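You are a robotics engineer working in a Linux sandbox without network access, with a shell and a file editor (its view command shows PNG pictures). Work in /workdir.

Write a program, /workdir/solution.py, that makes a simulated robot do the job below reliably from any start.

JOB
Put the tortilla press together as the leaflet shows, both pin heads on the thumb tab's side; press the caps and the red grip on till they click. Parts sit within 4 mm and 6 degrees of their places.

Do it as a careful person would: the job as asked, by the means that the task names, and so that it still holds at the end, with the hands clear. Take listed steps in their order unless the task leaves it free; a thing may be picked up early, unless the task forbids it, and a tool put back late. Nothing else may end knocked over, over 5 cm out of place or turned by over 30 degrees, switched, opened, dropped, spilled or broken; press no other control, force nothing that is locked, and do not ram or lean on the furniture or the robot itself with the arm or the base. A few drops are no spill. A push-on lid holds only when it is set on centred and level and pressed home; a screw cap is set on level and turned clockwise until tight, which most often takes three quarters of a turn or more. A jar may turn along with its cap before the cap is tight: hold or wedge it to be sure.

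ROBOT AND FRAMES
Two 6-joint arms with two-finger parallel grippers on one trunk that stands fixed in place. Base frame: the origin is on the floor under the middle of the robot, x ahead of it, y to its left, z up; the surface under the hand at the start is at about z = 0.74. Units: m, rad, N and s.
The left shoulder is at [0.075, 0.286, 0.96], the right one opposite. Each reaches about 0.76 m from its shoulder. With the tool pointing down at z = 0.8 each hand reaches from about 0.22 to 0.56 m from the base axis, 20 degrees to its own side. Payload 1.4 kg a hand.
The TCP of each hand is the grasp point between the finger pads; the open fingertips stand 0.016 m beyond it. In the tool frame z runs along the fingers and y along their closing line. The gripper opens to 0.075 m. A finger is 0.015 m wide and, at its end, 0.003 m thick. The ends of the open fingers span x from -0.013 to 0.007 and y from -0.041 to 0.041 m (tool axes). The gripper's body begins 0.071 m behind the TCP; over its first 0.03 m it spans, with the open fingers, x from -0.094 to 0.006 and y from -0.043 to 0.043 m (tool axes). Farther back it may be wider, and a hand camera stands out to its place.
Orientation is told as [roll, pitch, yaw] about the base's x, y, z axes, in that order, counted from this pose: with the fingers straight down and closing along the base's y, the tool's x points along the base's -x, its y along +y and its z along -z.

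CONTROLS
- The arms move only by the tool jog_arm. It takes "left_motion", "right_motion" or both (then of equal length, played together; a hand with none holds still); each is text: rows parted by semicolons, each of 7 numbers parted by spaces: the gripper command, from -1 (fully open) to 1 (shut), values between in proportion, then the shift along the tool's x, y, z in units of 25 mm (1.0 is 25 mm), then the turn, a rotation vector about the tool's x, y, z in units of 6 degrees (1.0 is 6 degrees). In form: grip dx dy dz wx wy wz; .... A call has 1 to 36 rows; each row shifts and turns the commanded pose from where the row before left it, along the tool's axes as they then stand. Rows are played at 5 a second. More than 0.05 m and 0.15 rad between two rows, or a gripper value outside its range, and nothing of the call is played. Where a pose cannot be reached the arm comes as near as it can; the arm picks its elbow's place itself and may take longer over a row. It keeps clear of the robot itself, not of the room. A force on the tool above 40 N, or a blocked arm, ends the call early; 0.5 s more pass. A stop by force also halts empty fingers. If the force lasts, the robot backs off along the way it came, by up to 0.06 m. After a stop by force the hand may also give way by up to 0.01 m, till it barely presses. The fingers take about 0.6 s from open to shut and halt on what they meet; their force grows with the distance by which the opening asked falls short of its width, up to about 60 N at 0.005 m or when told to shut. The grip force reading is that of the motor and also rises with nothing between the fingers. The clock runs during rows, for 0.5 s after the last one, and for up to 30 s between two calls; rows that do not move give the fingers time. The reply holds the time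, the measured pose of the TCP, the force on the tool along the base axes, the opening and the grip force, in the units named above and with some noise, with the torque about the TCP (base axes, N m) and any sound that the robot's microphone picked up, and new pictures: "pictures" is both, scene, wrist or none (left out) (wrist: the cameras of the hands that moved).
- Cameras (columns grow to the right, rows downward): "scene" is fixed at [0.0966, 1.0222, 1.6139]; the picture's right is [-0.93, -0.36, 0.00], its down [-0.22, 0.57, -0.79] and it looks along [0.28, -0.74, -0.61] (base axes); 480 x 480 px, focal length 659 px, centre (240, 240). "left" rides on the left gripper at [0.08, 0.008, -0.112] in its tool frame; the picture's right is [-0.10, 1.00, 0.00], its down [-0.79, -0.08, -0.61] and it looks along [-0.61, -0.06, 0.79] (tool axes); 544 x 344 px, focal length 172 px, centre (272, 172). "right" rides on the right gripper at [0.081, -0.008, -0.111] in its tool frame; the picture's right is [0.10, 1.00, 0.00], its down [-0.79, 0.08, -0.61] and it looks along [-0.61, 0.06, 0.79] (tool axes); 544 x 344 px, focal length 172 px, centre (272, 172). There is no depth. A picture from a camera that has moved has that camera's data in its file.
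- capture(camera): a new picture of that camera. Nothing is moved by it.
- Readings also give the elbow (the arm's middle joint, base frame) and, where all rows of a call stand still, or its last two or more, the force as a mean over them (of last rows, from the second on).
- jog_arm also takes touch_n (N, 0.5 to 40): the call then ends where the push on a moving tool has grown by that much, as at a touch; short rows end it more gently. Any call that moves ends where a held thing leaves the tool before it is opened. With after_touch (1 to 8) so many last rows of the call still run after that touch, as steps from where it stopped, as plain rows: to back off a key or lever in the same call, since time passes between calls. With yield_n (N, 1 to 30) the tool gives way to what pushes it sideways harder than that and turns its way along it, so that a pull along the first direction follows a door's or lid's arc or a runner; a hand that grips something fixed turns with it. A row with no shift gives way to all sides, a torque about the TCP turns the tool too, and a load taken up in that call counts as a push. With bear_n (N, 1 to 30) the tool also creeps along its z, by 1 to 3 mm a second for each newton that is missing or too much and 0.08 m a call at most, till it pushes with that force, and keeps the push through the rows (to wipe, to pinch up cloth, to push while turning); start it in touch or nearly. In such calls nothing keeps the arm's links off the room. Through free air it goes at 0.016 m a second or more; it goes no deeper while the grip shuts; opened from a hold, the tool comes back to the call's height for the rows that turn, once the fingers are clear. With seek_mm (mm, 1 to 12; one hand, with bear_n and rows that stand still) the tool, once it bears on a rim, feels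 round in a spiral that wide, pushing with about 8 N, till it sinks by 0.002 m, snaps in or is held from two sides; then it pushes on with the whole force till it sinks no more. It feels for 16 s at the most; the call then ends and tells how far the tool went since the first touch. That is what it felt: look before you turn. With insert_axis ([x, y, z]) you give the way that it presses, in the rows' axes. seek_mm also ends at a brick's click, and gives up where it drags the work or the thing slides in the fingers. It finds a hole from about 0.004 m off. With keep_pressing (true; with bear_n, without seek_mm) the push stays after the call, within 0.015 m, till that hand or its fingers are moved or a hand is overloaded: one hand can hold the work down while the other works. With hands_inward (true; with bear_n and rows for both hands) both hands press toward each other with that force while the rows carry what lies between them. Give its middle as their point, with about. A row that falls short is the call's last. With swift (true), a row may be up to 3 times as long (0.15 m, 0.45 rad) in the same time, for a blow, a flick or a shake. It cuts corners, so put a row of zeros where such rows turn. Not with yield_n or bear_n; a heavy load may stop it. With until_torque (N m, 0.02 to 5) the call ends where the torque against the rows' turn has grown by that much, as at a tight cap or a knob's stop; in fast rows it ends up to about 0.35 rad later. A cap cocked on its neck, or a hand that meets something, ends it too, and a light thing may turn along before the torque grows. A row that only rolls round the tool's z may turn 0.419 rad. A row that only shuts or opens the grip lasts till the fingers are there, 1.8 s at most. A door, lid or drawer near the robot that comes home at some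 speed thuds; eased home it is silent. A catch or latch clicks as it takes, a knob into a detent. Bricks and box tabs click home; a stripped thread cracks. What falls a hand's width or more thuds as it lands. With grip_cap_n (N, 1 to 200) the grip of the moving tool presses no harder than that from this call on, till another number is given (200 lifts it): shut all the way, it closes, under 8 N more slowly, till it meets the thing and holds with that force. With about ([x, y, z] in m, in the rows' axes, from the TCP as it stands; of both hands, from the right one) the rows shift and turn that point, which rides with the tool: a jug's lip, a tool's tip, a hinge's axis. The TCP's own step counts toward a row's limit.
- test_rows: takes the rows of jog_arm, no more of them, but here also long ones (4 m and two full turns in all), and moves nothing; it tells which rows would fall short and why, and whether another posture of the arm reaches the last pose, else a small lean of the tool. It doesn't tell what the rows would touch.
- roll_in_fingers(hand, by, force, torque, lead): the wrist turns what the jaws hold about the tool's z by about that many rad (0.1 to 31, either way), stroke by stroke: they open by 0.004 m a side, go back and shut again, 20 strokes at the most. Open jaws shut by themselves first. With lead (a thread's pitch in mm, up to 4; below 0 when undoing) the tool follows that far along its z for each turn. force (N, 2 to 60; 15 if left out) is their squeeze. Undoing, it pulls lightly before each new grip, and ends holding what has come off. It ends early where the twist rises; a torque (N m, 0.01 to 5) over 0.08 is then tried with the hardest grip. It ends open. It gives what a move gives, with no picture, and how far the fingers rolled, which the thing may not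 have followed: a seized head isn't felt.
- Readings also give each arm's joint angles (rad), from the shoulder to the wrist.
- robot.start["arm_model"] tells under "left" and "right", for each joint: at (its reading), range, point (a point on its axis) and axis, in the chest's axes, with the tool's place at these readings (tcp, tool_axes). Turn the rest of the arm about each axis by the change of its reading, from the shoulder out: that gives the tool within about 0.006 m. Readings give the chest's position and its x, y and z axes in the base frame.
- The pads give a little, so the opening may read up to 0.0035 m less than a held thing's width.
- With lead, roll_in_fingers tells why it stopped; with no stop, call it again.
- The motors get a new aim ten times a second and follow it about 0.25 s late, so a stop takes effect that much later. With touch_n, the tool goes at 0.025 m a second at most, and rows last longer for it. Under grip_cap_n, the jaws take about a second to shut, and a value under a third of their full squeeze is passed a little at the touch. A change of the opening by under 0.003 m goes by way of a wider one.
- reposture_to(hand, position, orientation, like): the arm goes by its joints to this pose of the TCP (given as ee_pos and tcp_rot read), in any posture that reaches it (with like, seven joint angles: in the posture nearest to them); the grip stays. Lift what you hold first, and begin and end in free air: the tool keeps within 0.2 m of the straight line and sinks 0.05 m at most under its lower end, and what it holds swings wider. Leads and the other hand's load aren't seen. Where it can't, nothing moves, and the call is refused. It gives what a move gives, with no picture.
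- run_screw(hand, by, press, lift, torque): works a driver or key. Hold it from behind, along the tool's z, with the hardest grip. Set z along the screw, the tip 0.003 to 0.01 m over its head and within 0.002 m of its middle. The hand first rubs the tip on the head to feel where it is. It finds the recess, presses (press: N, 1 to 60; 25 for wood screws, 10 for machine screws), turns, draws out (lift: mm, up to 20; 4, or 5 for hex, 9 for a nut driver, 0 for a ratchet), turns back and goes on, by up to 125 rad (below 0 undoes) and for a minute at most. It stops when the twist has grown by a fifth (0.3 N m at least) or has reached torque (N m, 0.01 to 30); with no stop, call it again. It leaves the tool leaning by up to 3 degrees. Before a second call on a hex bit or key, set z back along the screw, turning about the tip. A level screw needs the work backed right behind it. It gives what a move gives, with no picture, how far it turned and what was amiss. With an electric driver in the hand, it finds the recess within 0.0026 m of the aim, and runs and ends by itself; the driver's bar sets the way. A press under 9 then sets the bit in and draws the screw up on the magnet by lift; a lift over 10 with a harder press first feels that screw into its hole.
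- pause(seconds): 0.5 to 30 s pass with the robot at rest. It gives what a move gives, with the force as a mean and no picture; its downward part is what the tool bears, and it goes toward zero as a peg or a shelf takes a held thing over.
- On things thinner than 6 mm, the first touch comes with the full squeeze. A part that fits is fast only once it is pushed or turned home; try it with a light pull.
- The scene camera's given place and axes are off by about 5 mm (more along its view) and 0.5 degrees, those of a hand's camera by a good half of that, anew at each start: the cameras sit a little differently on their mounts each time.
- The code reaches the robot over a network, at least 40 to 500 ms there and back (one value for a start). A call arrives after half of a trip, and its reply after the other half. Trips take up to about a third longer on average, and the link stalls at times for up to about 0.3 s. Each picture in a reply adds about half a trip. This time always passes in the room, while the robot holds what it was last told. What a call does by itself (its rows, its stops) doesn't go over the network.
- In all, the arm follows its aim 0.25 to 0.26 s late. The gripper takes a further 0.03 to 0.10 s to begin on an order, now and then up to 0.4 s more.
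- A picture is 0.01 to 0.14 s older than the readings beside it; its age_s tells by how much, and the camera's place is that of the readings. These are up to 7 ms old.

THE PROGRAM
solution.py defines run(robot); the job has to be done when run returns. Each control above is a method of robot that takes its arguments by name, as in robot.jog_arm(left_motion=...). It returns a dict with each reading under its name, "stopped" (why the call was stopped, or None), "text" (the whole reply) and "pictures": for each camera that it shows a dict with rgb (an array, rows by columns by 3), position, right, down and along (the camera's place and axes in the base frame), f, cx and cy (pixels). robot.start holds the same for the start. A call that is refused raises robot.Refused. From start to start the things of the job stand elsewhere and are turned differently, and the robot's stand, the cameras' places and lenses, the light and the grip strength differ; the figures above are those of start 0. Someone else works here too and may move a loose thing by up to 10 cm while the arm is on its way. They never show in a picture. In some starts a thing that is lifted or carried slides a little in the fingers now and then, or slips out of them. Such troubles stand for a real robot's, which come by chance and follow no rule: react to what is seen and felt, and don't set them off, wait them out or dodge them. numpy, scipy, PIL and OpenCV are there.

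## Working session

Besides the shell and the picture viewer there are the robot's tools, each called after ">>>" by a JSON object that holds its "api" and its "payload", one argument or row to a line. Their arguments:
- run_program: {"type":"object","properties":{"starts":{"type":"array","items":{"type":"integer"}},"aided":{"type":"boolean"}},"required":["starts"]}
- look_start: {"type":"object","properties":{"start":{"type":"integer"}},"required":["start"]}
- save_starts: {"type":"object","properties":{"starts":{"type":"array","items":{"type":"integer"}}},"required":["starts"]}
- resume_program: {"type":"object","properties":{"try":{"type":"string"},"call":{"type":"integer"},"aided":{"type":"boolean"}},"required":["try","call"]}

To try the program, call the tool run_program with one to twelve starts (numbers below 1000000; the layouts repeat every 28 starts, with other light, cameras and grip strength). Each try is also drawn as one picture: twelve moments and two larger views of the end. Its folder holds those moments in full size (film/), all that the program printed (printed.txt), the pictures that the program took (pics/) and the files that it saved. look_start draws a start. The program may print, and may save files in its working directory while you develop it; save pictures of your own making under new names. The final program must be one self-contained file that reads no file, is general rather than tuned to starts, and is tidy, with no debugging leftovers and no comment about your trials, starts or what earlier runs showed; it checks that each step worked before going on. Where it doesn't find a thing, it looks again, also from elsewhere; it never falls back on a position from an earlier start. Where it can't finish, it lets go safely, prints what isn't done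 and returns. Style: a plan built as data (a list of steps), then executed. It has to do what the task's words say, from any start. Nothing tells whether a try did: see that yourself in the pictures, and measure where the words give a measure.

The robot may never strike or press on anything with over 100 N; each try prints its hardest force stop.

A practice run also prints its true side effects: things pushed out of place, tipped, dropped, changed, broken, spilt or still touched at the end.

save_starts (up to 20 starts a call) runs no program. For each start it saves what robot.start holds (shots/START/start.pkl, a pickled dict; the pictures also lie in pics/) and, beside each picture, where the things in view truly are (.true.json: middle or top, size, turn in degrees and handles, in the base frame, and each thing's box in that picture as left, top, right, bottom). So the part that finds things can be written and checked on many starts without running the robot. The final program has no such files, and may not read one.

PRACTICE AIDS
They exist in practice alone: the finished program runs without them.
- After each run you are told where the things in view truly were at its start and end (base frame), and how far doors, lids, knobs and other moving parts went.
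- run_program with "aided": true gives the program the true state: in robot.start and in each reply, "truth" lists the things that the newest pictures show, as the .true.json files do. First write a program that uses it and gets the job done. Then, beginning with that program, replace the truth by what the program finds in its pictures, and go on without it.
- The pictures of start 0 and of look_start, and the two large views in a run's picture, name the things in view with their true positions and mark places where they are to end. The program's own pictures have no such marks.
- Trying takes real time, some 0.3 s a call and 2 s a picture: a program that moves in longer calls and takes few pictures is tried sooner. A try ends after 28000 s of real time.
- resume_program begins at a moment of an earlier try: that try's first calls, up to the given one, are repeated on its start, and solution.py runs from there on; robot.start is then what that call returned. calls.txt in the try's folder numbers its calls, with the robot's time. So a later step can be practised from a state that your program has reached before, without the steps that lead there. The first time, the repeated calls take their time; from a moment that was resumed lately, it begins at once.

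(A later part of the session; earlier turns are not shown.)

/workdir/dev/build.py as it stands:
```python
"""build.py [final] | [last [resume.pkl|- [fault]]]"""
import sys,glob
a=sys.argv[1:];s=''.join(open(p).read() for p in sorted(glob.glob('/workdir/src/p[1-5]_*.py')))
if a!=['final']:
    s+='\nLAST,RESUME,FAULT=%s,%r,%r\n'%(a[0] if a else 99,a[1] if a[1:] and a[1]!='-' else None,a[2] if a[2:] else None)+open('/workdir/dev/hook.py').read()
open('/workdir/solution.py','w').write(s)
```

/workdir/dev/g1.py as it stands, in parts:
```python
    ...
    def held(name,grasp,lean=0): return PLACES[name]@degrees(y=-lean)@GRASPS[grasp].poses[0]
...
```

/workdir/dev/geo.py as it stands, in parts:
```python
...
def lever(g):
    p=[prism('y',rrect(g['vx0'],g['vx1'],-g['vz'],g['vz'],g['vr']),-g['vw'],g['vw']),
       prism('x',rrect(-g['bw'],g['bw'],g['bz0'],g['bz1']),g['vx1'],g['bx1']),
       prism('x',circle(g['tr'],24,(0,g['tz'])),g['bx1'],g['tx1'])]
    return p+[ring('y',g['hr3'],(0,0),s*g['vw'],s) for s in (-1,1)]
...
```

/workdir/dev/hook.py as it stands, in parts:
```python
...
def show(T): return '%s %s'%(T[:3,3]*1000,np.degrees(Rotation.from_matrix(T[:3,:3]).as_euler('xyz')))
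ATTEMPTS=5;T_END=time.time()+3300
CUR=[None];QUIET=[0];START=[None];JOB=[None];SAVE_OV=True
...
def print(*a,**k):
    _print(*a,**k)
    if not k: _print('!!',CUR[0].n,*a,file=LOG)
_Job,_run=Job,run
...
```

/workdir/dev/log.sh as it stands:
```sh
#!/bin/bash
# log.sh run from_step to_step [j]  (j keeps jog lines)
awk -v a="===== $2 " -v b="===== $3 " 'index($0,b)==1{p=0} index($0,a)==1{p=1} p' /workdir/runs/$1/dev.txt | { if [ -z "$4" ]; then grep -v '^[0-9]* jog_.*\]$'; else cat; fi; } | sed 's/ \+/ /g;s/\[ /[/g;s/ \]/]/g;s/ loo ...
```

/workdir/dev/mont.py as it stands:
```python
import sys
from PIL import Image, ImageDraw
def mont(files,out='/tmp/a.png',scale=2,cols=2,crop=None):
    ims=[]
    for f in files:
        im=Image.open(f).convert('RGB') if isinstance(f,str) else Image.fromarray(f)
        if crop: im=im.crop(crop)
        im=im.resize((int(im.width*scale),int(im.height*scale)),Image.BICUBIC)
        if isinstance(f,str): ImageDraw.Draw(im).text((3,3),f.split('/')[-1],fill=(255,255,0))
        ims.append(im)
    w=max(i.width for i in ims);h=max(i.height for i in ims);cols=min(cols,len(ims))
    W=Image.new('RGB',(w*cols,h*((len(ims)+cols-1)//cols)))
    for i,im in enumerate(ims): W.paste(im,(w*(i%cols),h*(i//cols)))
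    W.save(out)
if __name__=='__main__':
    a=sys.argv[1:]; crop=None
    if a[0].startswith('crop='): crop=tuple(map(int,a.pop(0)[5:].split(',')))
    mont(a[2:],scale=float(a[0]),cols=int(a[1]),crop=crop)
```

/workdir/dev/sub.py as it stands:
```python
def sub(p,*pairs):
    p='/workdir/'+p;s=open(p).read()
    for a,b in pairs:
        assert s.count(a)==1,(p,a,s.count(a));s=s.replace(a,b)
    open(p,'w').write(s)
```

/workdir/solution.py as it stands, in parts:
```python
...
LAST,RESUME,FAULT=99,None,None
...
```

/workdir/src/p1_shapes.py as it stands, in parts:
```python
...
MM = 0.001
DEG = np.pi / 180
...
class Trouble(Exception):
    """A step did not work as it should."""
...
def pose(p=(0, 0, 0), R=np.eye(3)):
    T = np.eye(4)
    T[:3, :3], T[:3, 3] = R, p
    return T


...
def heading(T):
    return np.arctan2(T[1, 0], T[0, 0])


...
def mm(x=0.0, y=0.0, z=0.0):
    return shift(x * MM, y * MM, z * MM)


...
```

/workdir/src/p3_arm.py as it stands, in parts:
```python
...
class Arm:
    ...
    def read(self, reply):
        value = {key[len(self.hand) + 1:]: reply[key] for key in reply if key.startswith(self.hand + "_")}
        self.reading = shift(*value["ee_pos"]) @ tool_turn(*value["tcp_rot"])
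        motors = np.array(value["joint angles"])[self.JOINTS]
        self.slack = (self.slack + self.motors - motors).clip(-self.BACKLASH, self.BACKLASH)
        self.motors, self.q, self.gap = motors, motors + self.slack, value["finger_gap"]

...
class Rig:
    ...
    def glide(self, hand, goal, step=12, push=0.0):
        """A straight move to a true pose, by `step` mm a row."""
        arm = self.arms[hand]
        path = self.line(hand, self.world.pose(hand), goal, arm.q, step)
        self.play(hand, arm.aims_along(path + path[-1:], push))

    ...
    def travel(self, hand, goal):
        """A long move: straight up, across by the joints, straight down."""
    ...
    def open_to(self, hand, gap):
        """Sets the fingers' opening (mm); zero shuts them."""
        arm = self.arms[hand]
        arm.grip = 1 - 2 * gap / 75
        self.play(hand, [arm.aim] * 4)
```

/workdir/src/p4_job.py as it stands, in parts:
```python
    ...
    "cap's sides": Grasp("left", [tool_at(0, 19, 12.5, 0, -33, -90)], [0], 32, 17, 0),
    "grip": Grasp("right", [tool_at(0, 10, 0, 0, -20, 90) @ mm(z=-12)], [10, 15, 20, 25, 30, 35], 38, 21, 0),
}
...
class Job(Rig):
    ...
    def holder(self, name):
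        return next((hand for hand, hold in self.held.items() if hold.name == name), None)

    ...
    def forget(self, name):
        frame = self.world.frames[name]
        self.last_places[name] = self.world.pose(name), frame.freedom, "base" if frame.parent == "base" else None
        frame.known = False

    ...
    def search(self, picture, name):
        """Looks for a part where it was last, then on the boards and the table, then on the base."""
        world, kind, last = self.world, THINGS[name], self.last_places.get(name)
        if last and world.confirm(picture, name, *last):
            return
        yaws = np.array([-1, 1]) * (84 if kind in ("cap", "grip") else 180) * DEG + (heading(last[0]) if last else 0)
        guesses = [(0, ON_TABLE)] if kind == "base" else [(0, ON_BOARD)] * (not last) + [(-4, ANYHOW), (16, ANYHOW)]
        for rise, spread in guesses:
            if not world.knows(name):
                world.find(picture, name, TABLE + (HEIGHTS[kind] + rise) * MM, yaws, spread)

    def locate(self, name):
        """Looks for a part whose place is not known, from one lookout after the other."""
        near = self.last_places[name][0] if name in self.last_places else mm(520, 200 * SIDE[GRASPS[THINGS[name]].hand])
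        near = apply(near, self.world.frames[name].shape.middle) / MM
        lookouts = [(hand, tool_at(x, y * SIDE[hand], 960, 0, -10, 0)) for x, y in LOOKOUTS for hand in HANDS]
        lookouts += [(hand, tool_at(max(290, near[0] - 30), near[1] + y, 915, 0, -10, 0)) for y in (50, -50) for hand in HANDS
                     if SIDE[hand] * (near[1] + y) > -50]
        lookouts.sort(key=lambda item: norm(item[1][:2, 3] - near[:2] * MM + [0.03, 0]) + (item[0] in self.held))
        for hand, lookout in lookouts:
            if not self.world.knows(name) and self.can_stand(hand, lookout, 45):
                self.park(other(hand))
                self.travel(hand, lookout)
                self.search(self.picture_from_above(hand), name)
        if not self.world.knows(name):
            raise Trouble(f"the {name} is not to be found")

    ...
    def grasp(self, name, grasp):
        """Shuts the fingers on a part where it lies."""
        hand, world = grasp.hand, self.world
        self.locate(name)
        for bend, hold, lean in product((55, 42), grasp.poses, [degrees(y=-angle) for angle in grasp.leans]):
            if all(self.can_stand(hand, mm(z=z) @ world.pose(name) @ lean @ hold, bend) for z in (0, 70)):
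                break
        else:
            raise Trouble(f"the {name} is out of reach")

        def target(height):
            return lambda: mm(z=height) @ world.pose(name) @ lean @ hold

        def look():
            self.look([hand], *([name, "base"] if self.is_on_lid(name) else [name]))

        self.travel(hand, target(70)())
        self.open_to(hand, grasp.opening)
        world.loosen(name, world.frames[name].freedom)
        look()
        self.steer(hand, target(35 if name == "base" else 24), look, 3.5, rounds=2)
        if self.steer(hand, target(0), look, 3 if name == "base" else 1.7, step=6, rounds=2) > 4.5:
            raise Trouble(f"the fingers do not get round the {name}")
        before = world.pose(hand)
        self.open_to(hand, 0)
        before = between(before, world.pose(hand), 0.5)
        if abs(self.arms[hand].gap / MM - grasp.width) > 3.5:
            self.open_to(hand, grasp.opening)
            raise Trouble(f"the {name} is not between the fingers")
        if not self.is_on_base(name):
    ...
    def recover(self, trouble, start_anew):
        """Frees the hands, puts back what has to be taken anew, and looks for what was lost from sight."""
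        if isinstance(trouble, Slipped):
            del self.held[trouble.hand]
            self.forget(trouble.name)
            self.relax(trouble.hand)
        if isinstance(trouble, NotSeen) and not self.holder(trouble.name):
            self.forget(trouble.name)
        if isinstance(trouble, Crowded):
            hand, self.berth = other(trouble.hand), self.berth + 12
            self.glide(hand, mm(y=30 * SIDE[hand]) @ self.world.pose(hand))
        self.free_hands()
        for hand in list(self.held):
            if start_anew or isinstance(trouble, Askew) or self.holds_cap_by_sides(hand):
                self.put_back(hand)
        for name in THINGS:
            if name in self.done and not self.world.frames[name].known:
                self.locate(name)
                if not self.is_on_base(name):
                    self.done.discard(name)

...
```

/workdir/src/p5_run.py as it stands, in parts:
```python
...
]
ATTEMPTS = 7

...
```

```bash
cd /workdir && cat > /tmp/e.py <<'E'
exec(open('dev/sub.py').read())
sub('src/p4_job.py',
('''@ mm(z=-12)], [10, 15, 20, 25, 30, 35], 38, 21, 0),''','''@ mm(z=-12.4)], [10, 14, 17, 20, 24, 28, 33], 31, 21, 0),'''),
('''step=6, rounds=2) > 4.5:''','''step=6, rounds=2) > 6:'''),
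('''        yaws = np.array([-1, 1]) * (84 if kind in ("cap", "grip") else 180) * DEG + (heading(last[0]) if last else 0)
''','''        yaws = np.array([-1, 1]) * (180 if kind == "pin" else 84) * DEG + (heading(last[0]) if last else 0)
'''),
('''                self.travel(hand, lookout)
''','''                self.travel(hand, lookout)
                if hand not in self.held:
                    self.open_to(hand, 75)
'''),
('''        else:
            raise Trouble(f"the {name} is out of reach")
''','''        else:
            self.forget(name)
            raise Trouble(f"the {name} is out of reach")
'''),
('''            del self.held[trouble.hand]
            self.forget(trouble.name)
''','''            gap = self.held.pop(trouble.hand).gap
            self.forget(trouble.name)
            self.open_to(trouble.hand, gap / MM)
'''),
)
sub('src/p5_run.py',('ATTEMPTS = 7','ATTEMPTS = 8'))
sub('dev/hook.py',('ATTEMPTS=5;T_END=time.time()+3300','ATTEMPTS=6;T_END=time.time()+3300'))
E
python3 /tmp/e.py; cat > dev/fault.py <<'E'
_pick=_Job.pick;DROPPED=set();frng=np.random.default_rng(int(time.time()*1e3)%2**31)
def pick(self,name,grasp):
    hand=grasp.hand;had=self.holder(name)==hand
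    _pick(self,name,grasp)
    if not had and (name,hand) not in DROPPED and frng.random()<float(FAULT):
        DROPPED.add((name,hand));up=frng.uniform(-15,35)
        self.glide(hand,mm(z=up)@self.world.pose(hand));print('FAULT drop',name,hand,'%.0f'%(60+up))
        self.open_to(hand,self.arms[hand].gap/MM+7);self.open_to(hand,0)
_Job.pick=pick
E
python3 dev/build.py 99 - 0.3 && for s in 3 9 18; do OMP_NUM_THREADS=1 python3 dev/mock.py $s | tail -3; done; OMP_NUM_THREADS=1 python3 dev/mock.py 5 0.03 1 | tail
```

```text
The press is put together.
604 calls 6 s
The press is put together.
596 calls 6 s
The press is put together.
619 calls 6 s
press the far cap on: the far cap has slipped out of the left hand
press the far cap on: the far cap has slipped out of the left hand
press the far cap on: the left hand was held back on its way
lay the lever into the tall fork: the lever has slipped out of the left hand
lay the lever into the tall fork: the lever does not show where it was
The press is put together.
927 calls 10 s
```

>>> {"api": "run_program", "payload": {
  "starts": [2808,2825,2811,2814,2815,2816,2818,2819,2820,2821,2822,2824]
}}

```text
start 2808: the program ran to its end; ended at 1149 s after 766 calls; force stops 0; side effects: none; picture: runs/047_start2808/film.png
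truly, at the start (base frame, m): press base middle [0.498, 0.05, 0.775], turned -95.0 degrees; press lid middle [0.529, 0.34, 0.769], turned -86.0 degrees; press lever middle [0.527, 0.217, 0.767], turned -86.0 degrees; brass pin middle [0.45, -0.209, 0.757], turned -180.0 degrees; brass pin middle [0.505, -0.209, 0.757], turned -180.0 degrees; lever grip middle [0.612, -0.205, 0.759], turned -180.0 degrees; pin cap middle [0.559, -0.162, 0.757], turned 180.0 degrees; pin cap middle [0.559, -0.222, 0.757], turned 180.0 degrees; lid board middle [0.522, 0.302, 0.748], turned -86.0 degrees; pin board middle [0.525, -0.205, 0.746], turned -90.0 degrees
truly, at the end (base frame, m): press base middle [0.361, 0.017, 0.775], turned -88.0 degrees; press lid middle [0.376, 0.015, 0.773], turned -88.0 degrees; press lever middle [0.355, 0.018, 0.797], turned -88.0 degrees; brass pin middle [0.458, 0.02, 0.77], turned -177.0 degrees; brass pin middle [0.264, 0.013, 0.796], turned -178.0 degrees; lever grip middle [0.438, 0.021, 0.795], turned -88.0 degrees; pin cap middle [0.262, 0.054, 0.796], turned -178.0 degrees; pin cap middle [0.456, 0.061, 0.77], turned -177.0 degrees; lid board middle [0.522, 0.302, 0.748], turned -86.0 degrees; pin board middle [0.535, -0.209, 0.746], turned -90.0 degrees
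0:7/29s 1:22/63s 2:71/167s 3:122/323s 4:128/499s FAULT drop lever left 91
lay the lever into the tall fork: the lever has slipped out of the left hand
lay the lever into the tall fork: the lever has slipped out of the left hand
5:50/637s 6:108/791s 7:110/984s 8:85/1129s 9:7/1137s The press is put together.

start 2825: the program ran to its end; ended at 276 s after 170 calls; force stops 0; side effects: none; picture: runs/047_start2825/film.png
truly, at the start (base frame, m): press base middle [0.515, -0.002, 0.775], turned -88.0 degrees; press lid middle [0.54, 0.324, 0.769], turned -89.0 degrees; press lever middle [0.531, 0.202, 0.767], turned -89.0 degrees; brass pin middle [0.45, -0.209, 0.757], turned -180.0 degrees; brass pin middle [0.505, -0.209, 0.757], turned -180.0 degrees; lever grip middle [0.612, -0.205, 0.759], turned -180.0 degrees; pin cap middle [0.559, -0.162, 0.757], turned 180.0 degrees; pin cap middle [0.559, -0.222, 0.757], turned 180.0 degrees; lid board middle [0.531, 0.287, 0.748], turned -89.0 degrees
truly, at the end (base frame, m): press base middle [0.352, 0.0, 0.775], turned -91.0 degrees; press lid middle [0.366, -0.003, 0.773], turned -91.0 degrees; press lever middle [0.531, 0.202, 0.767], turned -89.0 degrees; brass pin middle [0.45, -0.209, 0.757], turned 2.0 degrees; brass pin middle [0.505, -0.209, 0.757], turned 179.0 degrees; lever grip middle [0.613, -0.205, 0.759], turned -180.0 degrees; pin cap middle [0.561, -0.162, 0.757], turned 0.0 degrees; pin cap middle [0.561, -0.222, 0.757], turned 0.0 degrees; lid board middle [0.531, 0.287, 0.748], turned -89.0 degrees; pin board middle [0.526, -0.205, 0.746], turned -90.0 degrees
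0:7/44s 1:24/75s 2:71/170s FAULT drop far pin right 61
push the far pin through from the thumb tab's side: the far pin has slipped out of the right hand
push the far pin through from the thumb tab's side: the far pin does not show where it was
push the far pin through from the thumb tab's side: the far pin does not show where it was
push the far pin through from the thumb tab's side: the far pin does not show where it was
push the far pin through from the thumb tab's side: the far pin does not show where it was
push the far pin through from the thumb tab's side: the far pin does not show where it was
Not done: push the far pin through from the thumb tab's side; press the far cap on; lay the lever into the tall fork; push the near pin through from the thumb tab's side; press the near cap on; press the red grip on; take the hands clear

start 2811: the program ran to its end; ended at 1191 s after 868 calls; force stops 0; side effects: none; picture: runs/047_start2811/film.png
truly, at the start (base frame, m): press base middle [0.535, 0.124, 0.775], turned -99.0 degrees; press lid middle [0.536, 0.43, 0.769], turned -92.0 degrees; press lever middle [0.522, 0.308, 0.767], turned -92.0 degrees; brass pin middle [0.45, -0.109, 0.757], turned -180.0 degrees; brass pin middle [0.505, -0.109, 0.757], turned -180.0 degrees; lever grip middle [0.612, -0.105, 0.759], turned -180.0 degrees; pin cap middle [0.559, -0.062, 0.757], turned 180.0 degrees; pin cap middle [0.559, -0.122, 0.757], turned 180.0 degrees; pin board middle [0.525, -0.105, 0.746], turned -90.0 degrees; lid board middle [0.526, 0.393, 0.748], turned -92.0 degrees
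truly, at the end (base frame, m): press base middle [0.363, 0.065, 0.775], turned -86.0 degrees; press lid middle [0.377, 0.063, 0.773], turned -86.0 degrees; press lever middle [0.357, 0.066, 0.797], turned -85.0 degrees; brass pin middle [0.459, 0.071, 0.77], turned -176.0 degrees; brass pin middle [0.266, 0.058, 0.796], turned -176.0 degrees; lever grip middle [0.44, 0.073, 0.795], turned -85.0 degrees; pin cap middle [0.263, 0.099, 0.796], turned 4.0 degrees; pin cap middle [0.457, 0.112, 0.77], turned 4.0 degrees; lid board middle [0.526, 0.393, 0.748], turned -92.0 degrees; pin board middle [0.525, -0.105, 0.746], turned -90.0 degrees
0:7/39s 1:26/70s FAULT drop lid left 84
lay the lid into the low fork: the lid has slipped out of the left hand
lay the lid into the low fork: the lid has slipped out of the left hand
lay the lid into the low fork: the lid has slipped out of the left hand
2:85/298s 3:99/400s FAULT drop far cap left 93
press the far cap on: the far cap has slipped out of the left hand
4:98/589s FAULT drop lever left 75
lay the lever into the tall fork: the lever has slipped out of the left hand
5:56/685s 6:156/871s 7:107/1028s 8:84/1155s 9:7/1161s The press is put together.

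start 2814: the program ran to its end; ended at 967 s after 734 calls; force stops 0; side effects: none; picture: runs/047_start2814/film.png
truly, at the start (base frame, m): press base middle [0.517, 0.017, 0.775], turned -92.0 degrees; press lid middle [0.549, 0.317, 0.769], turned -91.0 degrees; press lever middle [0.537, 0.195, 0.767], turned -91.0 degrees; brass pin middle [0.45, -0.209, 0.757], turned -180.0 degrees; brass pin middle [0.505, -0.209, 0.757], turned -180.0 degrees; lever grip middle [0.612, -0.205, 0.759], turned -180.0 degrees; pin cap middle [0.559, -0.162, 0.757], turned 180.0 degrees; pin cap middle [0.559, -0.222, 0.757], turned 180.0 degrees; lid board middle [0.539, 0.28, 0.748], turned -91.0 degrees; pin board middle [0.525, -0.205, 0.746], turned -90.0 degrees
truly, at the end (base frame, m): press base middle [0.358, 0.01, 0.775], turned -90.0 degrees; press lid middle [0.372, 0.006, 0.773], turned -90.0 degrees; press lever middle [0.352, 0.01, 0.797], turned -90.0 degrees; brass pin middle [0.455, 0.009, 0.77], turned 0.0 degrees; brass pin middle [0.261, 0.009, 0.796], turned 0.0 degrees; lever grip middle [0.435, 0.01, 0.795], turned -90.0 degrees; pin cap middle [0.455, 0.05, 0.77], turned -180.0 degrees; pin cap middle [0.261, 0.05, 0.796], turned -180.0 degrees; lid board middle [0.539, 0.28, 0.748], turned -91.0 degrees; pin board middle [0.529, -0.205, 0.746], turned -90.0 degrees
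0:7/36s 1:22/63s 2:78/166s 3:117/304s 4:114/452s 5:58/529s 6:111/661s FAULT drop near cap right 95
press the near cap on: the near cap has slipped out of the right hand
7:135/883s 8:64/986s 9:7/992s The press is put together.

start 2815: the program ran to its end; ended at 1433 s after 913 calls; force stops 1, the hardest at 40 N; side effects: none; picture: runs/047_start2815/film.png
truly, at the start (base frame, m): press base middle [0.51, 0.039, 0.775], turned -82.0 degrees; press lid middle [0.551, 0.321, 0.769], turned -92.0 degrees; press lever middle [0.537, 0.199, 0.767], turned -92.0 degrees; brass pin middle [0.45, -0.209, 0.757], turned -180.0 degrees; brass pin middle [0.505, -0.209, 0.757], turned -180.0 degrees; lever grip middle [0.612, -0.205, 0.759], turned -180.0 degrees; pin cap middle [0.559, -0.162, 0.757], turned 180.0 degrees; pin cap middle [0.559, -0.222, 0.757], turned 180.0 degrees; lid board middle [0.54, 0.284, 0.748], turned -92.0 degrees; pin board middle [0.525, -0.205, 0.746], turned -90.0 degrees
truly, at the end (base frame, m): press base middle [0.363, 0.002, 0.775], turned -91.0 degrees; press lid middle [0.377, -0.001, 0.773], turned -90.0 degrees; press lever middle [0.357, 0.002, 0.797], turned -91.0 degrees; brass pin middle [0.46, 0.001, 0.77], turned -1.0 degrees; brass pin middle [0.266, 0.003, 0.796], turned 180.0 degrees; lever grip middle [0.826, -0.196, 0.751], turned 8.0 degrees; pin cap middle [0.46, 0.042, 0.77], turned -1.0 degrees; pin cap middle [0.266, 0.044, 0.796], turned 0.0 degrees; lid board middle [0.54, 0.284, 0.748], turned -92.0 degrees; pin board middle [0.527, -0.204, 0.746], turned -90.0 degrees
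0:7/44s draw the base within reach: the left hand was held back on its way
1:1/77s FAULT drop lid left 88
lay the lid into the low fork: the lid has slipped out of the left hand
2:74/228s 3:107/351s 4:120/519s 5:72/609s 6:126/777s 7:101/938s FAULT drop grip right 93
press the red grip on: the grip has slipped out of the right hand
press the red grip on: the grip is not to be found
press the red grip on: the grip is not to be found
press the red grip on: the grip is not to be found
press the red grip on: the grip is not to be found
press the red grip on: the grip is not to be found
Not done: press the red grip on; take the hands clear

start 2816: the program ran to its end; ended at 1133 s after 753 calls; force stops 0; side effects: none; picture: runs/047_start2816/film.png
truly, at the start (base frame, m): press base middle [0.509, 0.013, 0.775], turned -105.0 degrees; press lid middle [0.539, 0.321, 0.769], turned -88.0 degrees; press lever middle [0.534, 0.199, 0.767], turned -88.0 degrees; brass pin middle [0.45, -0.209, 0.757], turned -180.0 degrees; brass pin middle [0.505, -0.209, 0.757], turned -180.0 degrees; lever grip middle [0.612, -0.205, 0.759], turned -180.0 degrees; pin cap middle [0.559, -0.162, 0.757], turned 180.0 degrees; pin cap middle [0.559, -0.222, 0.757], turned 180.0 degrees; lid board middle [0.531, 0.284, 0.748], turned -88.0 degrees
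truly, at the end (base frame, m): press base middle [0.36, 0.008, 0.775], turned -87.0 degrees; press lid middle [0.374, 0.006, 0.773], turned -87.0 degrees; press lever middle [0.353, 0.009, 0.797], turned -86.0 degrees; brass pin middle [0.456, 0.013, 0.77], turned -177.0 degrees; brass pin middle [0.262, 0.002, 0.796], turned -177.0 degrees; lever grip middle [0.437, 0.014, 0.795], turned -86.0 degrees; pin cap middle [0.26, 0.043, 0.796], turned 3.0 degrees; pin cap middle [0.454, 0.054, 0.77], turned 3.0 degrees; lid board middle [0.531, 0.284, 0.748], turned -88.0 degrees; pin board middle [0.526, -0.204, 0.746], turned -90.0 degrees
0:7/44s 1:22/74s FAULT drop lid left 73
lay the lid into the low fork: the lid has slipped out of the left hand
2:69/206s 3:122/352s 4:112/504s 5:50/567s FAULT drop near pin right 79
push the near pin through from the thumb tab's side: the near pin has slipped out of the right hand
6:107/737s FAULT drop near cap left 47
press the near cap on: the near cap has slipped out of the left hand
7:102/977s 8:60/1090s 9:7/1096s The press is put together.

start 2818: the program ran to its end; ended at 1222 s after 786 calls; force stops 0; side effects: none; picture: runs/047_start2818/film.png
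truly, at the start (base frame, m): press base middle [0.536, 0.003, 0.775], turned -74.0 degrees; press lid middle [0.522, 0.353, 0.769], turned -83.0 degrees; press lever middle [0.528, 0.231, 0.767], turned -83.0 degrees; brass pin middle [0.45, -0.209, 0.757], turned -180.0 degrees; brass pin middle [0.505, -0.209, 0.757], turned -180.0 degrees; lever grip middle [0.612, -0.205, 0.759], turned -180.0 degrees; pin cap middle [0.559, -0.162, 0.757], turned 180.0 degrees; pin cap middle [0.559, -0.222, 0.757], turned 180.0 degrees; pin board middle [0.525, -0.205, 0.746], turned -90.0 degrees; lid board middle [0.517, 0.315, 0.748], turned -83.0 degrees
truly, at the end (base frame, m): press base middle [0.361, -0.004, 0.775], turned -90.0 degrees; press lid middle [0.374, -0.007, 0.773], turned -90.0 degrees; press lever middle [0.355, -0.004, 0.797], turned -91.0 degrees; brass pin middle [0.457, -0.005, 0.77], turned 180.0 degrees; brass pin middle [0.264, -0.004, 0.796], turned 0.0 degrees; lever grip middle [0.667, -0.225, 0.751], turned -149.0 degrees; pin cap middle [0.457, 0.036, 0.77], turned 0.0 degrees; pin cap middle [0.264, 0.037, 0.796], turned 180.0 degrees; lid board middle [0.517, 0.315, 0.748], turned -83.0 degrees; pin board middle [0.526, -0.205, 0.746], turned -90.0 degrees
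0:7/45s 1:41/98s FAULT drop lid left 46
lay the lid into the low fork: the lid has slipped out of the left hand
2:71/223s 3:111/370s FAULT drop far cap right 92
press the far cap on: the far cap has slipped out of the right hand
FAULT drop far cap left 60
press the far cap on: the far cap has slipped out of the left hand
4:89/591s 5:51/670s 6:111/829s FAULT drop near cap right 58
press the near cap on: the near cap has slipped out of the right hand
FAULT drop near cap left 72
press the near cap on: the near cap has slipped out of the left hand
7:70/1053s FAULT drop grip right 92
press the red grip on: the grip has slipped out of the right hand
press the red grip on: the grip is out of reach
press the red grip on: the grip is out of reach
press the red grip on: the grip is out of reach
press the red grip on: the grip is out of reach
press the red grip on: the grip is out of reach
Not done: press the red grip on; take the hands clear

start 2819: the program ran to its end; ended at 1166 s after 853 calls; force stops 0; side effects: none; picture: runs/047_start2819/film.png
truly, at the start (base frame, m): press base middle [0.546, 0.072, 0.775], turned -91.0 degrees; press lid middle [0.535, 0.386, 0.769], turned -91.0 degrees; press lever middle [0.522, 0.264, 0.767], turned -91.0 degrees; brass pin middle [0.45, -0.159, 0.757], turned -180.0 degrees; brass pin middle [0.505, -0.159, 0.757], turned -180.0 degrees; lever grip middle [0.612, -0.155, 0.759], turned -180.0 degrees; pin cap middle [0.559, -0.112, 0.757], turned 180.0 degrees; pin cap middle [0.559, -0.172, 0.757], turned 180.0 degrees; lid board middle [0.525, 0.349, 0.748], turned -91.0 degrees; pin board middle [0.525, -0.155, 0.746], turned -90.0 degrees
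truly, at the end (base frame, m): press base middle [0.365, 0.037, 0.775], turned -89.0 degrees; press lid middle [0.379, 0.034, 0.773], turned -89.0 degrees; press lever middle [0.359, 0.038, 0.797], turned -88.0 degrees; brass pin middle [0.461, 0.038, 0.77], turned 1.0 degrees; brass pin middle [0.267, 0.034, 0.796], turned 1.0 degrees; lever grip middle [0.442, 0.04, 0.795], turned -88.0 degrees; pin cap middle [0.461, 0.079, 0.77], turned 1.0 degrees; pin cap middle [0.267, 0.075, 0.796], turned 1.0 degrees; lid board middle [0.525, 0.349, 0.748], turned -91.0 degrees; pin board middle [0.526, -0.154, 0.746], turned -90.0 degrees
0:7/21s 1:22/52s 2:82/161s 3:124/317s 4:100/452s 5:65/533s FAULT drop near pin right 60
push the near pin through from the thumb tab's side: the near pin has slipped out of the right hand
push the near pin through from the thumb tab's side: the near pin does not show where it was
6:149/760s press the near cap on: the near cap does not show where it was
7:120/958s FAULT drop grip right 75
press the red grip on: the grip has slipped out of the right hand
press the red grip on: the grip does not show where it was
8:109/1160s 9:7/1167s The press is put together.

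start 2820: the program ran to its end; ended at 641 s after 479 calls; force stops 0; side effects: none; picture: runs/047_start2820/film.png
truly, at the start (base frame, m): press base middle [0.527, 0.021, 0.775], turned -99.0 degrees; press lid middle [0.553, 0.342, 0.769], turned -95.0 degrees; press lever middle [0.533, 0.221, 0.767], turned -95.0 degrees; brass pin middle [0.45, -0.209, 0.757], turned -180.0 degrees; brass pin middle [0.505, -0.209, 0.757], turned -180.0 degrees; lever grip middle [0.612, -0.205, 0.759], turned -180.0 degrees; pin cap middle [0.559, -0.162, 0.757], turned 180.0 degrees; pin cap middle [0.559, -0.222, 0.757], turned 180.0 degrees; lid board middle [0.541, 0.306, 0.748], turned -95.0 degrees; pin board middle [0.525, -0.205, 0.746], turned -90.0 degrees
truly, at the end (base frame, m): press base middle [0.369, 0.008, 0.775], turned -88.0 degrees; press lid middle [0.384, 0.005, 0.773], turned -88.0 degrees; press lever middle [0.365, 0.008, 0.797], turned -87.0 degrees; brass pin middle [0.466, 0.011, 0.77], turned -178.0 degrees; brass pin middle [0.559, -0.195, 0.755], turned 31.0 degrees; lever grip middle [0.615, -0.205, 0.759], turned 0.0 degrees; pin cap middle [0.464, 0.052, 0.77], turned 2.0 degrees; pin cap middle [0.604, -0.15, 0.757], turned -134.0 degrees; lid board middle [0.541, 0.306, 0.748], turned -95.0 degrees; pin board middle [0.526, -0.205, 0.746], turned -90.0 degrees
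0:7/40s 1:24/70s 2:90/190s 3:98/309s 4:123/471s lay the lever into the tall fork: the lever has slipped out of the left hand
5:63/576s FAULT drop near pin right 71
push the near pin through from the thumb tab's side: the near pin has slipped out of the right hand
push the near pin through from the thumb tab's side: the near pin is out of reach
push the near pin through from the thumb tab's side: the near pin is out of reach
push the near pin through from the thumb tab's side: the near pin is out of reach
push the near pin through from the thumb tab's side: the near pin is out of reach
push the near pin through from the thumb tab's side: the near pin is out of reach
Not done: push the near pin through from the thumb tab's side; press the near cap on; press the red grip on; take the hands clear

start 2821: the program ran to its end; ended at 706 s after 527 calls; force stops 0; side effects: none; picture: runs/047_start2821/film.png
truly, at the start (base frame, m): press base middle [0.501, 0.047, 0.775], turned -78.0 degrees; press lid middle [0.526, 0.355, 0.769], turned -82.0 degrees; press lever middle [0.532, 0.233, 0.767], turned -82.0 degrees; brass pin middle [0.45, -0.209, 0.757], turned -180.0 degrees; brass pin middle [0.505, -0.209, 0.757], turned -180.0 degrees; lever grip middle [0.612, -0.205, 0.759], turned -180.0 degrees; pin cap middle [0.559, -0.162, 0.757], turned 180.0 degrees; pin cap middle [0.559, -0.222, 0.757], turned 180.0 degrees; lid board middle [0.521, 0.317, 0.748], turned -82.0 degrees; pin board middle [0.525, -0.205, 0.746], turned -90.0 degrees
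truly, at the end (base frame, m): press base middle [0.359, 0.006, 0.775], turned -89.0 degrees; press lid middle [0.374, 0.003, 0.773], turned -89.0 degrees; press lever middle [0.345, 0.006, 0.794], turned -170.0 degrees; brass pin middle [0.456, 0.006, 0.77], turned 0.0 degrees; brass pin middle [0.51, -0.205, 0.757], turned 1.0 degrees; lever grip middle [0.616, -0.2, 0.759], turned -179.0 degrees; pin cap middle [0.456, 0.047, 0.77], turned -180.0 degrees; pin cap middle [0.564, -0.218, 0.757], turned 178.0 degrees; lid board middle [0.521, 0.317, 0.748], turned -82.0 degrees; pin board middle [0.529, -0.201, 0.746], turned -89.0 degrees
0:7/39s 1:22/68s 2:70/167s 3:113/296s FAULT drop far cap right 89
press the far cap on: the far cap has slipped out of the right hand
4:117/470s FAULT drop lever left 66
lay the lever into the tall fork: the lever has slipped out of the left hand
lay the lever into the tall fork: the lever does not show where it was
lay the lever into the tall fork: the lever does not show where it was
lay the lever into the tall fork: the lever does not show where it was
lay the lever into the tall fork: the lever's hole is not in line with the fork's
lay the lever into the tall fork: the lever's hole is not in line with the fork's
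Not done: lay the lever into the tall fork; push the near pin through from the thumb tab's side; press the near cap on; press the red grip on; take the hands clear

start 2822: the program ran to its end; ended at 1409 s after 909 calls; force stops 0; side effects: none; picture: runs/047_start2822/film.png
truly, at the start (base frame, m): press base middle [0.537, -0.044, 0.775], turned -90.0 degrees; press lid middle [0.548, 0.23, 0.769], turned -91.0 degrees; press lever middle [0.536, 0.108, 0.767], turned -91.0 degrees; brass pin middle [0.45, -0.309, 0.757], turned -180.0 degrees; brass pin middle [0.505, -0.309, 0.757], turned -180.0 degrees; lever grip middle [0.612, -0.305, 0.759], turned -180.0 degrees; pin cap middle [0.559, -0.262, 0.757], turned 180.0 degrees; pin cap middle [0.559, -0.322, 0.757], turned 180.0 degrees; lid board middle [0.538, 0.193, 0.748], turned -91.0 degrees; pin board middle [0.525, -0.305, 0.746], turned -90.0 degrees
truly, at the end (base frame, m): press base middle [0.36, -0.007, 0.775], turned -90.0 degrees; press lid middle [0.373, -0.01, 0.773], turned -90.0 degrees; press lever middle [0.353, -0.005, 0.797], turned -89.0 degrees; brass pin middle [0.456, -0.007, 0.77], turned 0.0 degrees; brass pin middle [0.262, -0.008, 0.796], turned -180.0 degrees; lever grip middle [0.437, -0.003, 0.795], turned -89.0 degrees; pin cap middle [0.262, 0.033, 0.796], turned -180.0 degrees; pin cap middle [0.456, 0.034, 0.77], turned -180.0 degrees; pin board middle [0.527, -0.305, 0.746], turned -90.0 degrees; lid board middle [0.538, 0.193, 0.748], turned -91.0 degrees
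0:7/40s 1:25/80s FAULT drop lid left 76
lay the lid into the low fork: the lid has slipped out of the left hand
2:84/245s FAULT drop far pin right 89
push the far pin through from the thumb tab's side: the far pin has slipped out of the right hand
3:100/402s FAULT drop far cap left 91
press the far cap on: the far cap has slipped out of the left hand
4:103/633s 5:73/744s 6:118/909s FAULT drop near cap right 52
press the near cap on: the near cap has slipped out of the right hand
7:125/1141s 8:134/1378s 9:7/1384s The press is put together.

start 2824: the program ran to its end; ended at 1174 s after 727 calls; force stops 0; side effects: none; picture: runs/047_start2824/film.png
truly, at the start (base frame, m): press base middle [0.496, -0.096, 0.775], turned -92.0 degrees; press lid middle [0.554, 0.224, 0.769], turned -94.0 degrees; press lever middle [0.535, 0.102, 0.767], turned -94.0 degrees; brass pin middle [0.45, -0.309, 0.757], turned -180.0 degrees; brass pin middle [0.505, -0.309, 0.757], turned -180.0 degrees; lever grip middle [0.612, -0.305, 0.759], turned -180.0 degrees; pin cap middle [0.559, -0.262, 0.757], turned 180.0 degrees; pin cap middle [0.559, -0.322, 0.757], turned 180.0 degrees; lid board middle [0.542, 0.187, 0.748], turned -94.0 degrees; pin board middle [0.525, -0.305, 0.746], turned -90.0 degrees
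truly, at the end (base frame, m): press base middle [0.344, -0.051, 0.775], turned -92.0 degrees; press lid middle [0.358, -0.054, 0.773], turned -92.0 degrees; press lever middle [0.339, -0.051, 0.797], turned -92.0 degrees; brass pin middle [0.44, -0.054, 0.77], turned 178.0 degrees; lever grip middle [0.69, -0.31, 0.751], turned 13.0 degrees; pin cap middle [0.442, -0.013, 0.77], turned 178.0 degrees; pin cap middle [0.248, -0.007, 0.796], turned 179.0 degrees; pin board middle [0.527, -0.305, 0.746], turned -90.0 degrees; lid board middle [0.542, 0.187, 0.748], turned -94.0 degrees
0:7/27s 1:22/64s FAULT drop lid left 93
lay the lid into the low fork: the lid has slipped out of the left hand
2:85/224s 3:105/362s FAULT drop far cap right 74
press the far cap on: the far cap has slipped out of the right hand
FAULT drop far cap left 94
press the far cap on: the far cap has slipped out of the left hand
4:85/586s 5:54/663s 6:99/809s 7:123/1022s FAULT drop grip right 58
press the red grip on: the grip has slipped out of the right hand
press the red grip on: the grip is out of reach
press the red grip on: the grip is out of reach
press the red grip on: the grip is out of reach
press the red grip on: the grip is out of reach
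press the red grip on: the grip is out of reach
Not done: press the red grip on; take the hands clear
```

```bash
cd /workdir
dev/log.sh 047_start2815 1 2 j | head -40 | cut -c1-260; echo; awk '/FAULT drop far pin/{f=1} f' runs/047_start2825/dev.txt | grep -v 'jog_\|repo\|withdraw' | head -40 | cut -c1-170
```

```text
===== 1 draw the base within reach
> drag base
8 jog_ r p[299.6 -433.7 930.5] gap 75.2 F[4.2, -1.2, 0.2]
9 repo r p[300.5 -433.7 929.5] gap 75.2 F[-0.6, -0.2, 0.4]
10 jog_ r p[301.1 -433.7 929.6] gap 75.2 F[-0.3, 0.4, -0.6]
> grasp base
11 jog_ l p[407.7 16.1 878.3] gap 74.8 F[0.2, 0.1, 0.7]
12 jog_ l p[408 15.9 877.8] gap 74.8 F[0.8, 0.2, 0.4]
 13 l2.2/0.6 base 0.75 [502.7 41.3 740] [0 0 8.7] x2
> steer left 3.5
14 jog_ l p[411.5 20.2 842.4] gap 74.8 F[0.4, -0.3, 2.6]
 15 l1.2/0.1 base 0.76 [502.7 41.1 740] [0 0 8.8] x1
< steer 0.6
> steer left 3
16 jog_ l p[412.6 19.6 808] gap 74.8 F[0.1, -0.7, 2.0]
 17 l0.5/0.1 base 0.79 [502.7 41.1 740] [0 0 8.8] x1
< steer 1.9
18 jog_ l p[412.8 20.1 807.5] gap 61.6 F[3.3, -3.8, 5.5]
19 jog_ l p[412.2 19.3 808.2] gap 61.6 F[0.4, -0.1, 0.3]
 20 l0.0/0.0 base 0.79 H[-85.8 0.1 76.6] [180 -8.1 180] x1
21 jog_ l p[270.6 -6.7 809.4] gap 62.2 F[7.9, -2.7, 1.1]
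22 jog_ l p[264 -8.4 808.1] gap 62.2 F[6.4, 4.1, 4.4]
23 jog_ l p[263 -8.7 808] gap 61.7 F[5.3, 4.3, 2.6]
24 jog_ l p[257.6 -8.3 808.5] gap 62.2 F[-0.3, 0.6, -1.4] stops so far: 1, the hardest at 40 N stopped in row 3 (left hand): the force on the tool passed its limit at 40 N (the readings are from after the stop); the commanded pose
!! 24 draw the base within reach: the left hand was held back on its way
> recover
> put_back left
> release base
25 jog_ l p[259.8 -7.5 808.7] gap 62.2 F[0.4, 1.1, -0.5] stops so far: 1, the hardest at 40 N
26 jog_ l p[259.9 -7.5 808.8] gap 75.0 F[0.2, -1.1, -0.4] stops so far: 1, the hardest at 40 N
> withdraw left
27 jog_ l p[259.4 -6.9 879.8] gap 75.0 F[0.0, -0.1, -2.6] stops so far: 1, the hardest at 40 N
28 repo l p[258.9 -6.5 879.1] gap 75.0 F[-1.0, 1.4, -0.1] stops so far: 1, the hardest at 40 N
29 jog_ l p[258.9 -6.6 879.1] gap 75.0 F[0.0, 1.5, -0.5] stops so far: 1, the hardest at 40 N
> withdraw left
30 jog_ l p[258.4 -5.9 881.2] gap 75.0 F[1.0, -0.5, -2.5] stops so far: 1, the hardest at 40 N
> withdraw right
31 jog_ r p[301.2 -433.8 929.4] gap 75.2 F[0.1, -0.1, 0.4] stops so far: 1, the hardest at 40 N
32 repo r p[301.2 -433.8 929.4] gap 75.2 F[-0.1, -0.5, 0.3] stops so far: 1, the hardest at 40 N
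33 jog_ r p[301.2 -433.8 929.4] gap 75.2 F[0.3, -0.6, 0.1] stops so far: 1, the hardest at 40 N

!! 118 FAULT drop far pin right 61
!! 120 push the far pin through from the thumb tab's side: the far pin has slipped out of the right hand
> recover
===== 3 push the far pin through from the thumb tab's side
> search far pin
   130 look r10.1/0.8 far pin 0.59 [ 465.8 -256.9  834.4] [-0.2 -0.1  1.7] x3
> grasp far pin
   133 look r5.4/1.9 far pin 0.18 [ 465.8 -256.4  834.4] [-0.1 -0.1  1.7] x3
!! 133 push the far pin through from the thumb tab's side: the far pin does not show where it was
> recover
===== 3 push the far pin through from the thumb tab's side
> search far pin
   138 look r2.5/0.2 far pin 0.59 [ 465.8 -256.7  835.3] [ 0.1 -0.1  1.7] x2
> grasp far pin
   141 look r5.7/1.9 far pin 0.20 [ 465.8 -256.6  835.3] [ 0.1 -0.1  1.7] x3
!! 141 push the far pin through from the thumb tab's side: the far pin does not show where it was
> recover
===== 3 push the far pin through from the thumb tab's side
> search far pin
   146 look r0.6/0.1 far pin 0.62 [ 465.8 -256.3  836.2] [-0.  -0.1  1.7] x2
> grasp far pin
   149 look r4.9/1.6 far pin 0.17 [ 465.8 -256.2  836.2] [-0.  -0.1  1.7] x3
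!! 149 push the far pin through from the thumb tab's side: the far pin does not show where it was
> recover
===== 3 push the far pin through from the thumb tab's side
> search far pin
   154 look r0.2/0.0 far pin 0.65 [ 465.8 -256.   836.2] [ 0.2 -0.1  1.7] x2
> grasp far pin
   157 look r4.7/1.5 far pin 0.19 [ 465.8 -255.9  836.2] [ 0.2 -0.1  1.7] x3
!! 157 push the far pin through from the thumb tab's side: the far pin does not show where it was
> recover
===== 3 push the far pin through from the thumb tab's side
> search far pin
   162 look r0.1/0.0 far pin 0.66 [ 465.8 -255.6  836.5] [ 0.2 -0.1  1.7] x2
> grasp far pin
   165 look r4.3/1.6 far pin 0.17 [ 465.8 -255.6  836.5] [ 0.3 -0.1  1.7] x3
!! 165 push the far pin through from the thumb tab's side: the far pin does not show where it was
!! 165 Not done: push the far pin through from the thumb tab's side; press the far cap on; lay the lever into the tall fork; push the near pin through from the thumb tab'
> recover
```

```bash
cd /workdir && awk '/FAULT drop lever/{f=1} f' runs/047_start2821/dev.txt | grep -v 'jog_\|repo\|withdraw' | head -70 | sed 's/ \+/ /g' | cut -c1-170;  awk '/FAULT drop near pin/{f=1} f' runs/047_start2820/dev.txt | grep -v 'jog_\|repo\|withdraw' | head -16 | cut -c1-170
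```

```text
!! 363 FAULT drop lever left 66
!! 365 lay the lever into the tall fork: the lever has slipped out of the left hand
> recover
===== 5 lay the lever into the tall fork
> search lever
 375 look l0.0/0.0 lever 0.34 [439.2 217.9 834.8] [-0.7 0.1 7.1] x3
 375 find l0.3/0.0 lever True [447.7 211.8 759.1] [-1.4 2.7 20.9] x8
> grasp lever
 378 look l2.2/0.2 lever 0.62 [444.5 212.5 765.7] [ 0.8 2.6 21.2] x1
> steer left 3.5
 380 look l2.4/0.3 lever 0.61 [445. 212.5 764.5] [ 2. 2.1 21.2] x1
 trim 1 calls 3.7 -> 3.1 [-5.3, 1.9, 0.6]
 382 look l0.9/0.3 lever 0.58 [445. 212.5 764.2] [ 2.5 2. 21.2] x1
< steer 3.7
> steer left 1.7
 384 look l0.4/0.0 lever 0.61 [443.7 213.6 769.7] [ 4.7 -3.1 20.4] x2
 trim 2 calls 12.8 -> 1.3 [6.7, -0.5, -1.4]
 387 look l3.1/0.2 lever 0.51 [443.6 213.6 770.8] [ 5. -3. 20.4] x3
!! 387 lay the lever into the tall fork: the lever does not show where it was
> recover
===== 5 lay the lever into the tall fork
> search lever
 392 look l1.2/0.1 lever 0.70 [444.3 213.5 763.3] [ 0.2 -0. 21.3] x2
> grasp lever
 395 look l0.2/0.0 lever 0.67 [442.8 213.9 771.3] [ 2.9 3.9 21.3] x3
> steer left 3.5
 397 look l0.5/0.3 lever 0.62 [443.1 214. 770.7] [ 3.7 3.4 21.3] x3
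< steer 2.7
> steer left 1.7
 399 look l0.7/0.2 lever 0.50 [443.2 214. 770.5] [ 3.7 3.3 21.3] x3
!! 399 lay the lever into the tall fork: the lever does not show where it was
> recover
===== 5 lay the lever into the tall fork
> search lever
 404 look l0.7/0.1 lever 0.74 [444.2 213.9 766.8] [-0.8 4.3 20.9] x2
> grasp lever
 407 look l1.7/0.1 lever 0.68 [442.7 213.4 769.3] [ 0.4 2.6 21.4] x2
> steer left 3.5
 409 look l3.0/0.3 lever 0.60 [442.9 213.6 768.6] [ 1.9 2.2 21.3] x3
 trim 2 calls 3.7 -> 0.8 [-8.1, 1.4, 0.2]
 412 look l0.9/0.2 lever 0.61 [443. 213.5 768.6] [ 2.2 2.3 21.3] x1
< steer 0.7
> steer left 1.7
 414 look l1.6/0.3 lever 0.57 [443. 213.5 768.6] [ 2.4 2.2 21.3] x1
 trim 7 calls 2.6 -> 0.7 [0.1, -0.4, -2.5]
 422 look l1.0/0.3 lever 0.55 [443. 213.5 768.5] [ 2.5 2.2 21.3] x1
< steer 1.0
 427 look l0.0/0.0 lever 0.52 H[64.7 -0.2 -3.4] [-180. -12. 179.9] x1
!! 427 lay the lever into the tall fork: the lever does not show where it was
> recover
===== 5 lay the lever into the tall fork
 432 look r1.3/0.4 base 0.88 [351.1 4.2 740.6] [ 0. -0. -0.] x1
> enter_fork lever
 435 look l3.3/0.7 r0.4/0.2 lever 0.33/0.67 ~[15.3 -2.2 69.3] [ 0.8 -0.2 -0.2] H[58.1 -0.2 -5.3] [-179.9 -11.9 179.9] | base 0.63/0.87 [351.3 4.2 740.6] [ 0. -0. 0.] x3
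> steer left 4.5
 438 look l2.0/0.2 r0.1/0.0 lever 0.34/0.73 ~[ 9.6 1.3 60.6] [-4.7 -0. 0.3] H[57.5 -0.3 -5.5] [-179.9 -12. 179.9] | base 0.60/0.87 [351.2 4.3 740.6] [ 0. -0. 0.] x1
< steer 3.5
> steer left 1.7
 441 look l0.7/0.4 r0.1/0.0 lever 0.32/0.65 ~[ 3.1 -2.5 39.2] [-9.5 0. -0.1] H[57.5 -0.3 -5.6] [-179.8 -12. 179.8] | base 0.60/0.86 [351.3 4.3 740.6] [ 0. -0. 0.] x3
 trim 1 calls 2.0 -> 1.1 [3.2, -3.9, -1.5]
 444 look l0.5/0.2 r0.3/0.0 lever 0.32/0.64 ~[ 3. -2.9 37.5] [-9.8 -0.2 0. ] H[57.3 -0.2 -5.7] [-179.8 -12.1 179.8] | base 0.61/0.86 [351.3 4.3 740.6] [ 0. -0. 0.] x1
< steer 1.1
 447 look l0.9/0.2 r0.1/0.0 lever 0.33/0.60 ~[ 1.9 -3.8 25.7] [-10.3 -0.1 0.2] H[57.2 -0.2 -5.7] [-179.8 -12.1 179.8] | base 0.62/0.86 [351.3 4.3 740.6] [0. 0. 0.] x3
 450 look l0.4/0.3 r0.3/0.0 lever 0.29/0.60 ~[-1.1 4.8 19.3] [-10.2 0.4 -0. ] H[57.2 -0.2 -5.7] [-179.7 -12.1 179.8] | base 0.59/0.88 [351.3 4.3 740.6] [0. 0. 0.] x1
 453 look l1.1/0.1 r0.2/0.1 lever 0.41/0.64 ~[-0.1 0.8 12.4] [-0.5 -0.2 0.1] H[57.2 -0.2 -5.8] [-179.7 -12.1 179.8] | base 0.62/0.87 [351.3 4.2 740.6] [0. 0. 0.] x1
> line_up lever
 456 look l0.3/0.2 r0.7/0.1 lever 0.36/0.75 ~[ 3.8 -1.1 0.4] [-0. -0.7 0.1] H[55.3 -0.2 -5.8] [-179.7 -12. 179.8] | base 0.71/0.86 [351.2 4.9 740.6] [ 0. 0. -0.] x3
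 460 look l0.9/0.2 r0.4/0.0 lever 0.32/0.74 ~[ 4. -1.1 0.4] [ 0.1 -0.8 -0.1] H[55.3 -0.1 -5.8] [-179.7 -12. 179.9] | base 0.72/0.85 [351.2 4.9 740.6] [ 0. 0. -0.] x1
 trim 3 calls 4.0 -> 0.6 [4.0, -2.6, -1.9]
 465 look l1.0/0.2 r0.1/0.1 lever 0.36/0.72 ~[ 0.7 -1.1 -0.2] [ 0.1 -1.4 0.3] H[55.3 -0. -5.8] [-179.7 -12. 179.9] | base 0.69/0.85 [351.2 4.8 740.6] [ 0. 0. -0.] x1
!! 442 FAULT drop near pin right 71
!! 444 push the near pin through from the thumb tab's side: the near pin has slipped out of the right hand
> recover
===== 6 push the near pin through from the thumb tab's side
> search near pin
   454 look r0.1/0.0 near pin 0.08 [ 501.8 -256.3  823.9] [-1.7  1.  -0.9] x3
   454 find r0.0/0.0 near pin True [ 600.3 -212.2  752.7] [-0.8 -0.1 66.6] x8
> grasp near pin
!! 454 push the near pin through from the thumb tab's side: the near pin is out of reach
> recover
===== 6 push the near pin through from the thumb tab's side
> search near pin
   459 look r2.0/0.2 near pin 0.77 [ 599.6 -215.1  751.5] [-1.9 -0.2 67.8] x1
> grasp near pin
!! 459 push the near pin through from the thumb tab's side: the near pin is out of reach
> recover
```

```bash
cd /workdir && python3 dev/mont.py crop=200,60,900,600 0.85 3 runs/047_start2821/ov/0375_left.jpg runs/047_start2821/ov/0378_left.jpg runs/047_start2821/ov/0387_left.jpg runs/047_start2821/ov/0427_left.jpg runs/047_start2825/ov/0130_right.jpg runs/047_start2820/ov/0459_right.jpg; sed -n '/^24 jog/p' runs/047_start2815/dev.txt
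```

```text
24 jog_ l p[257.6  -8.3 808.5] gap 62.2 F[-0.3, 0.6, -1.4] stops so far: 1, the hardest at 40 N stopped in row 3 (left hand): the force on the tool passed its limit at 40 N (the readings are from after the stop); the commanded pose is now the measured one
```

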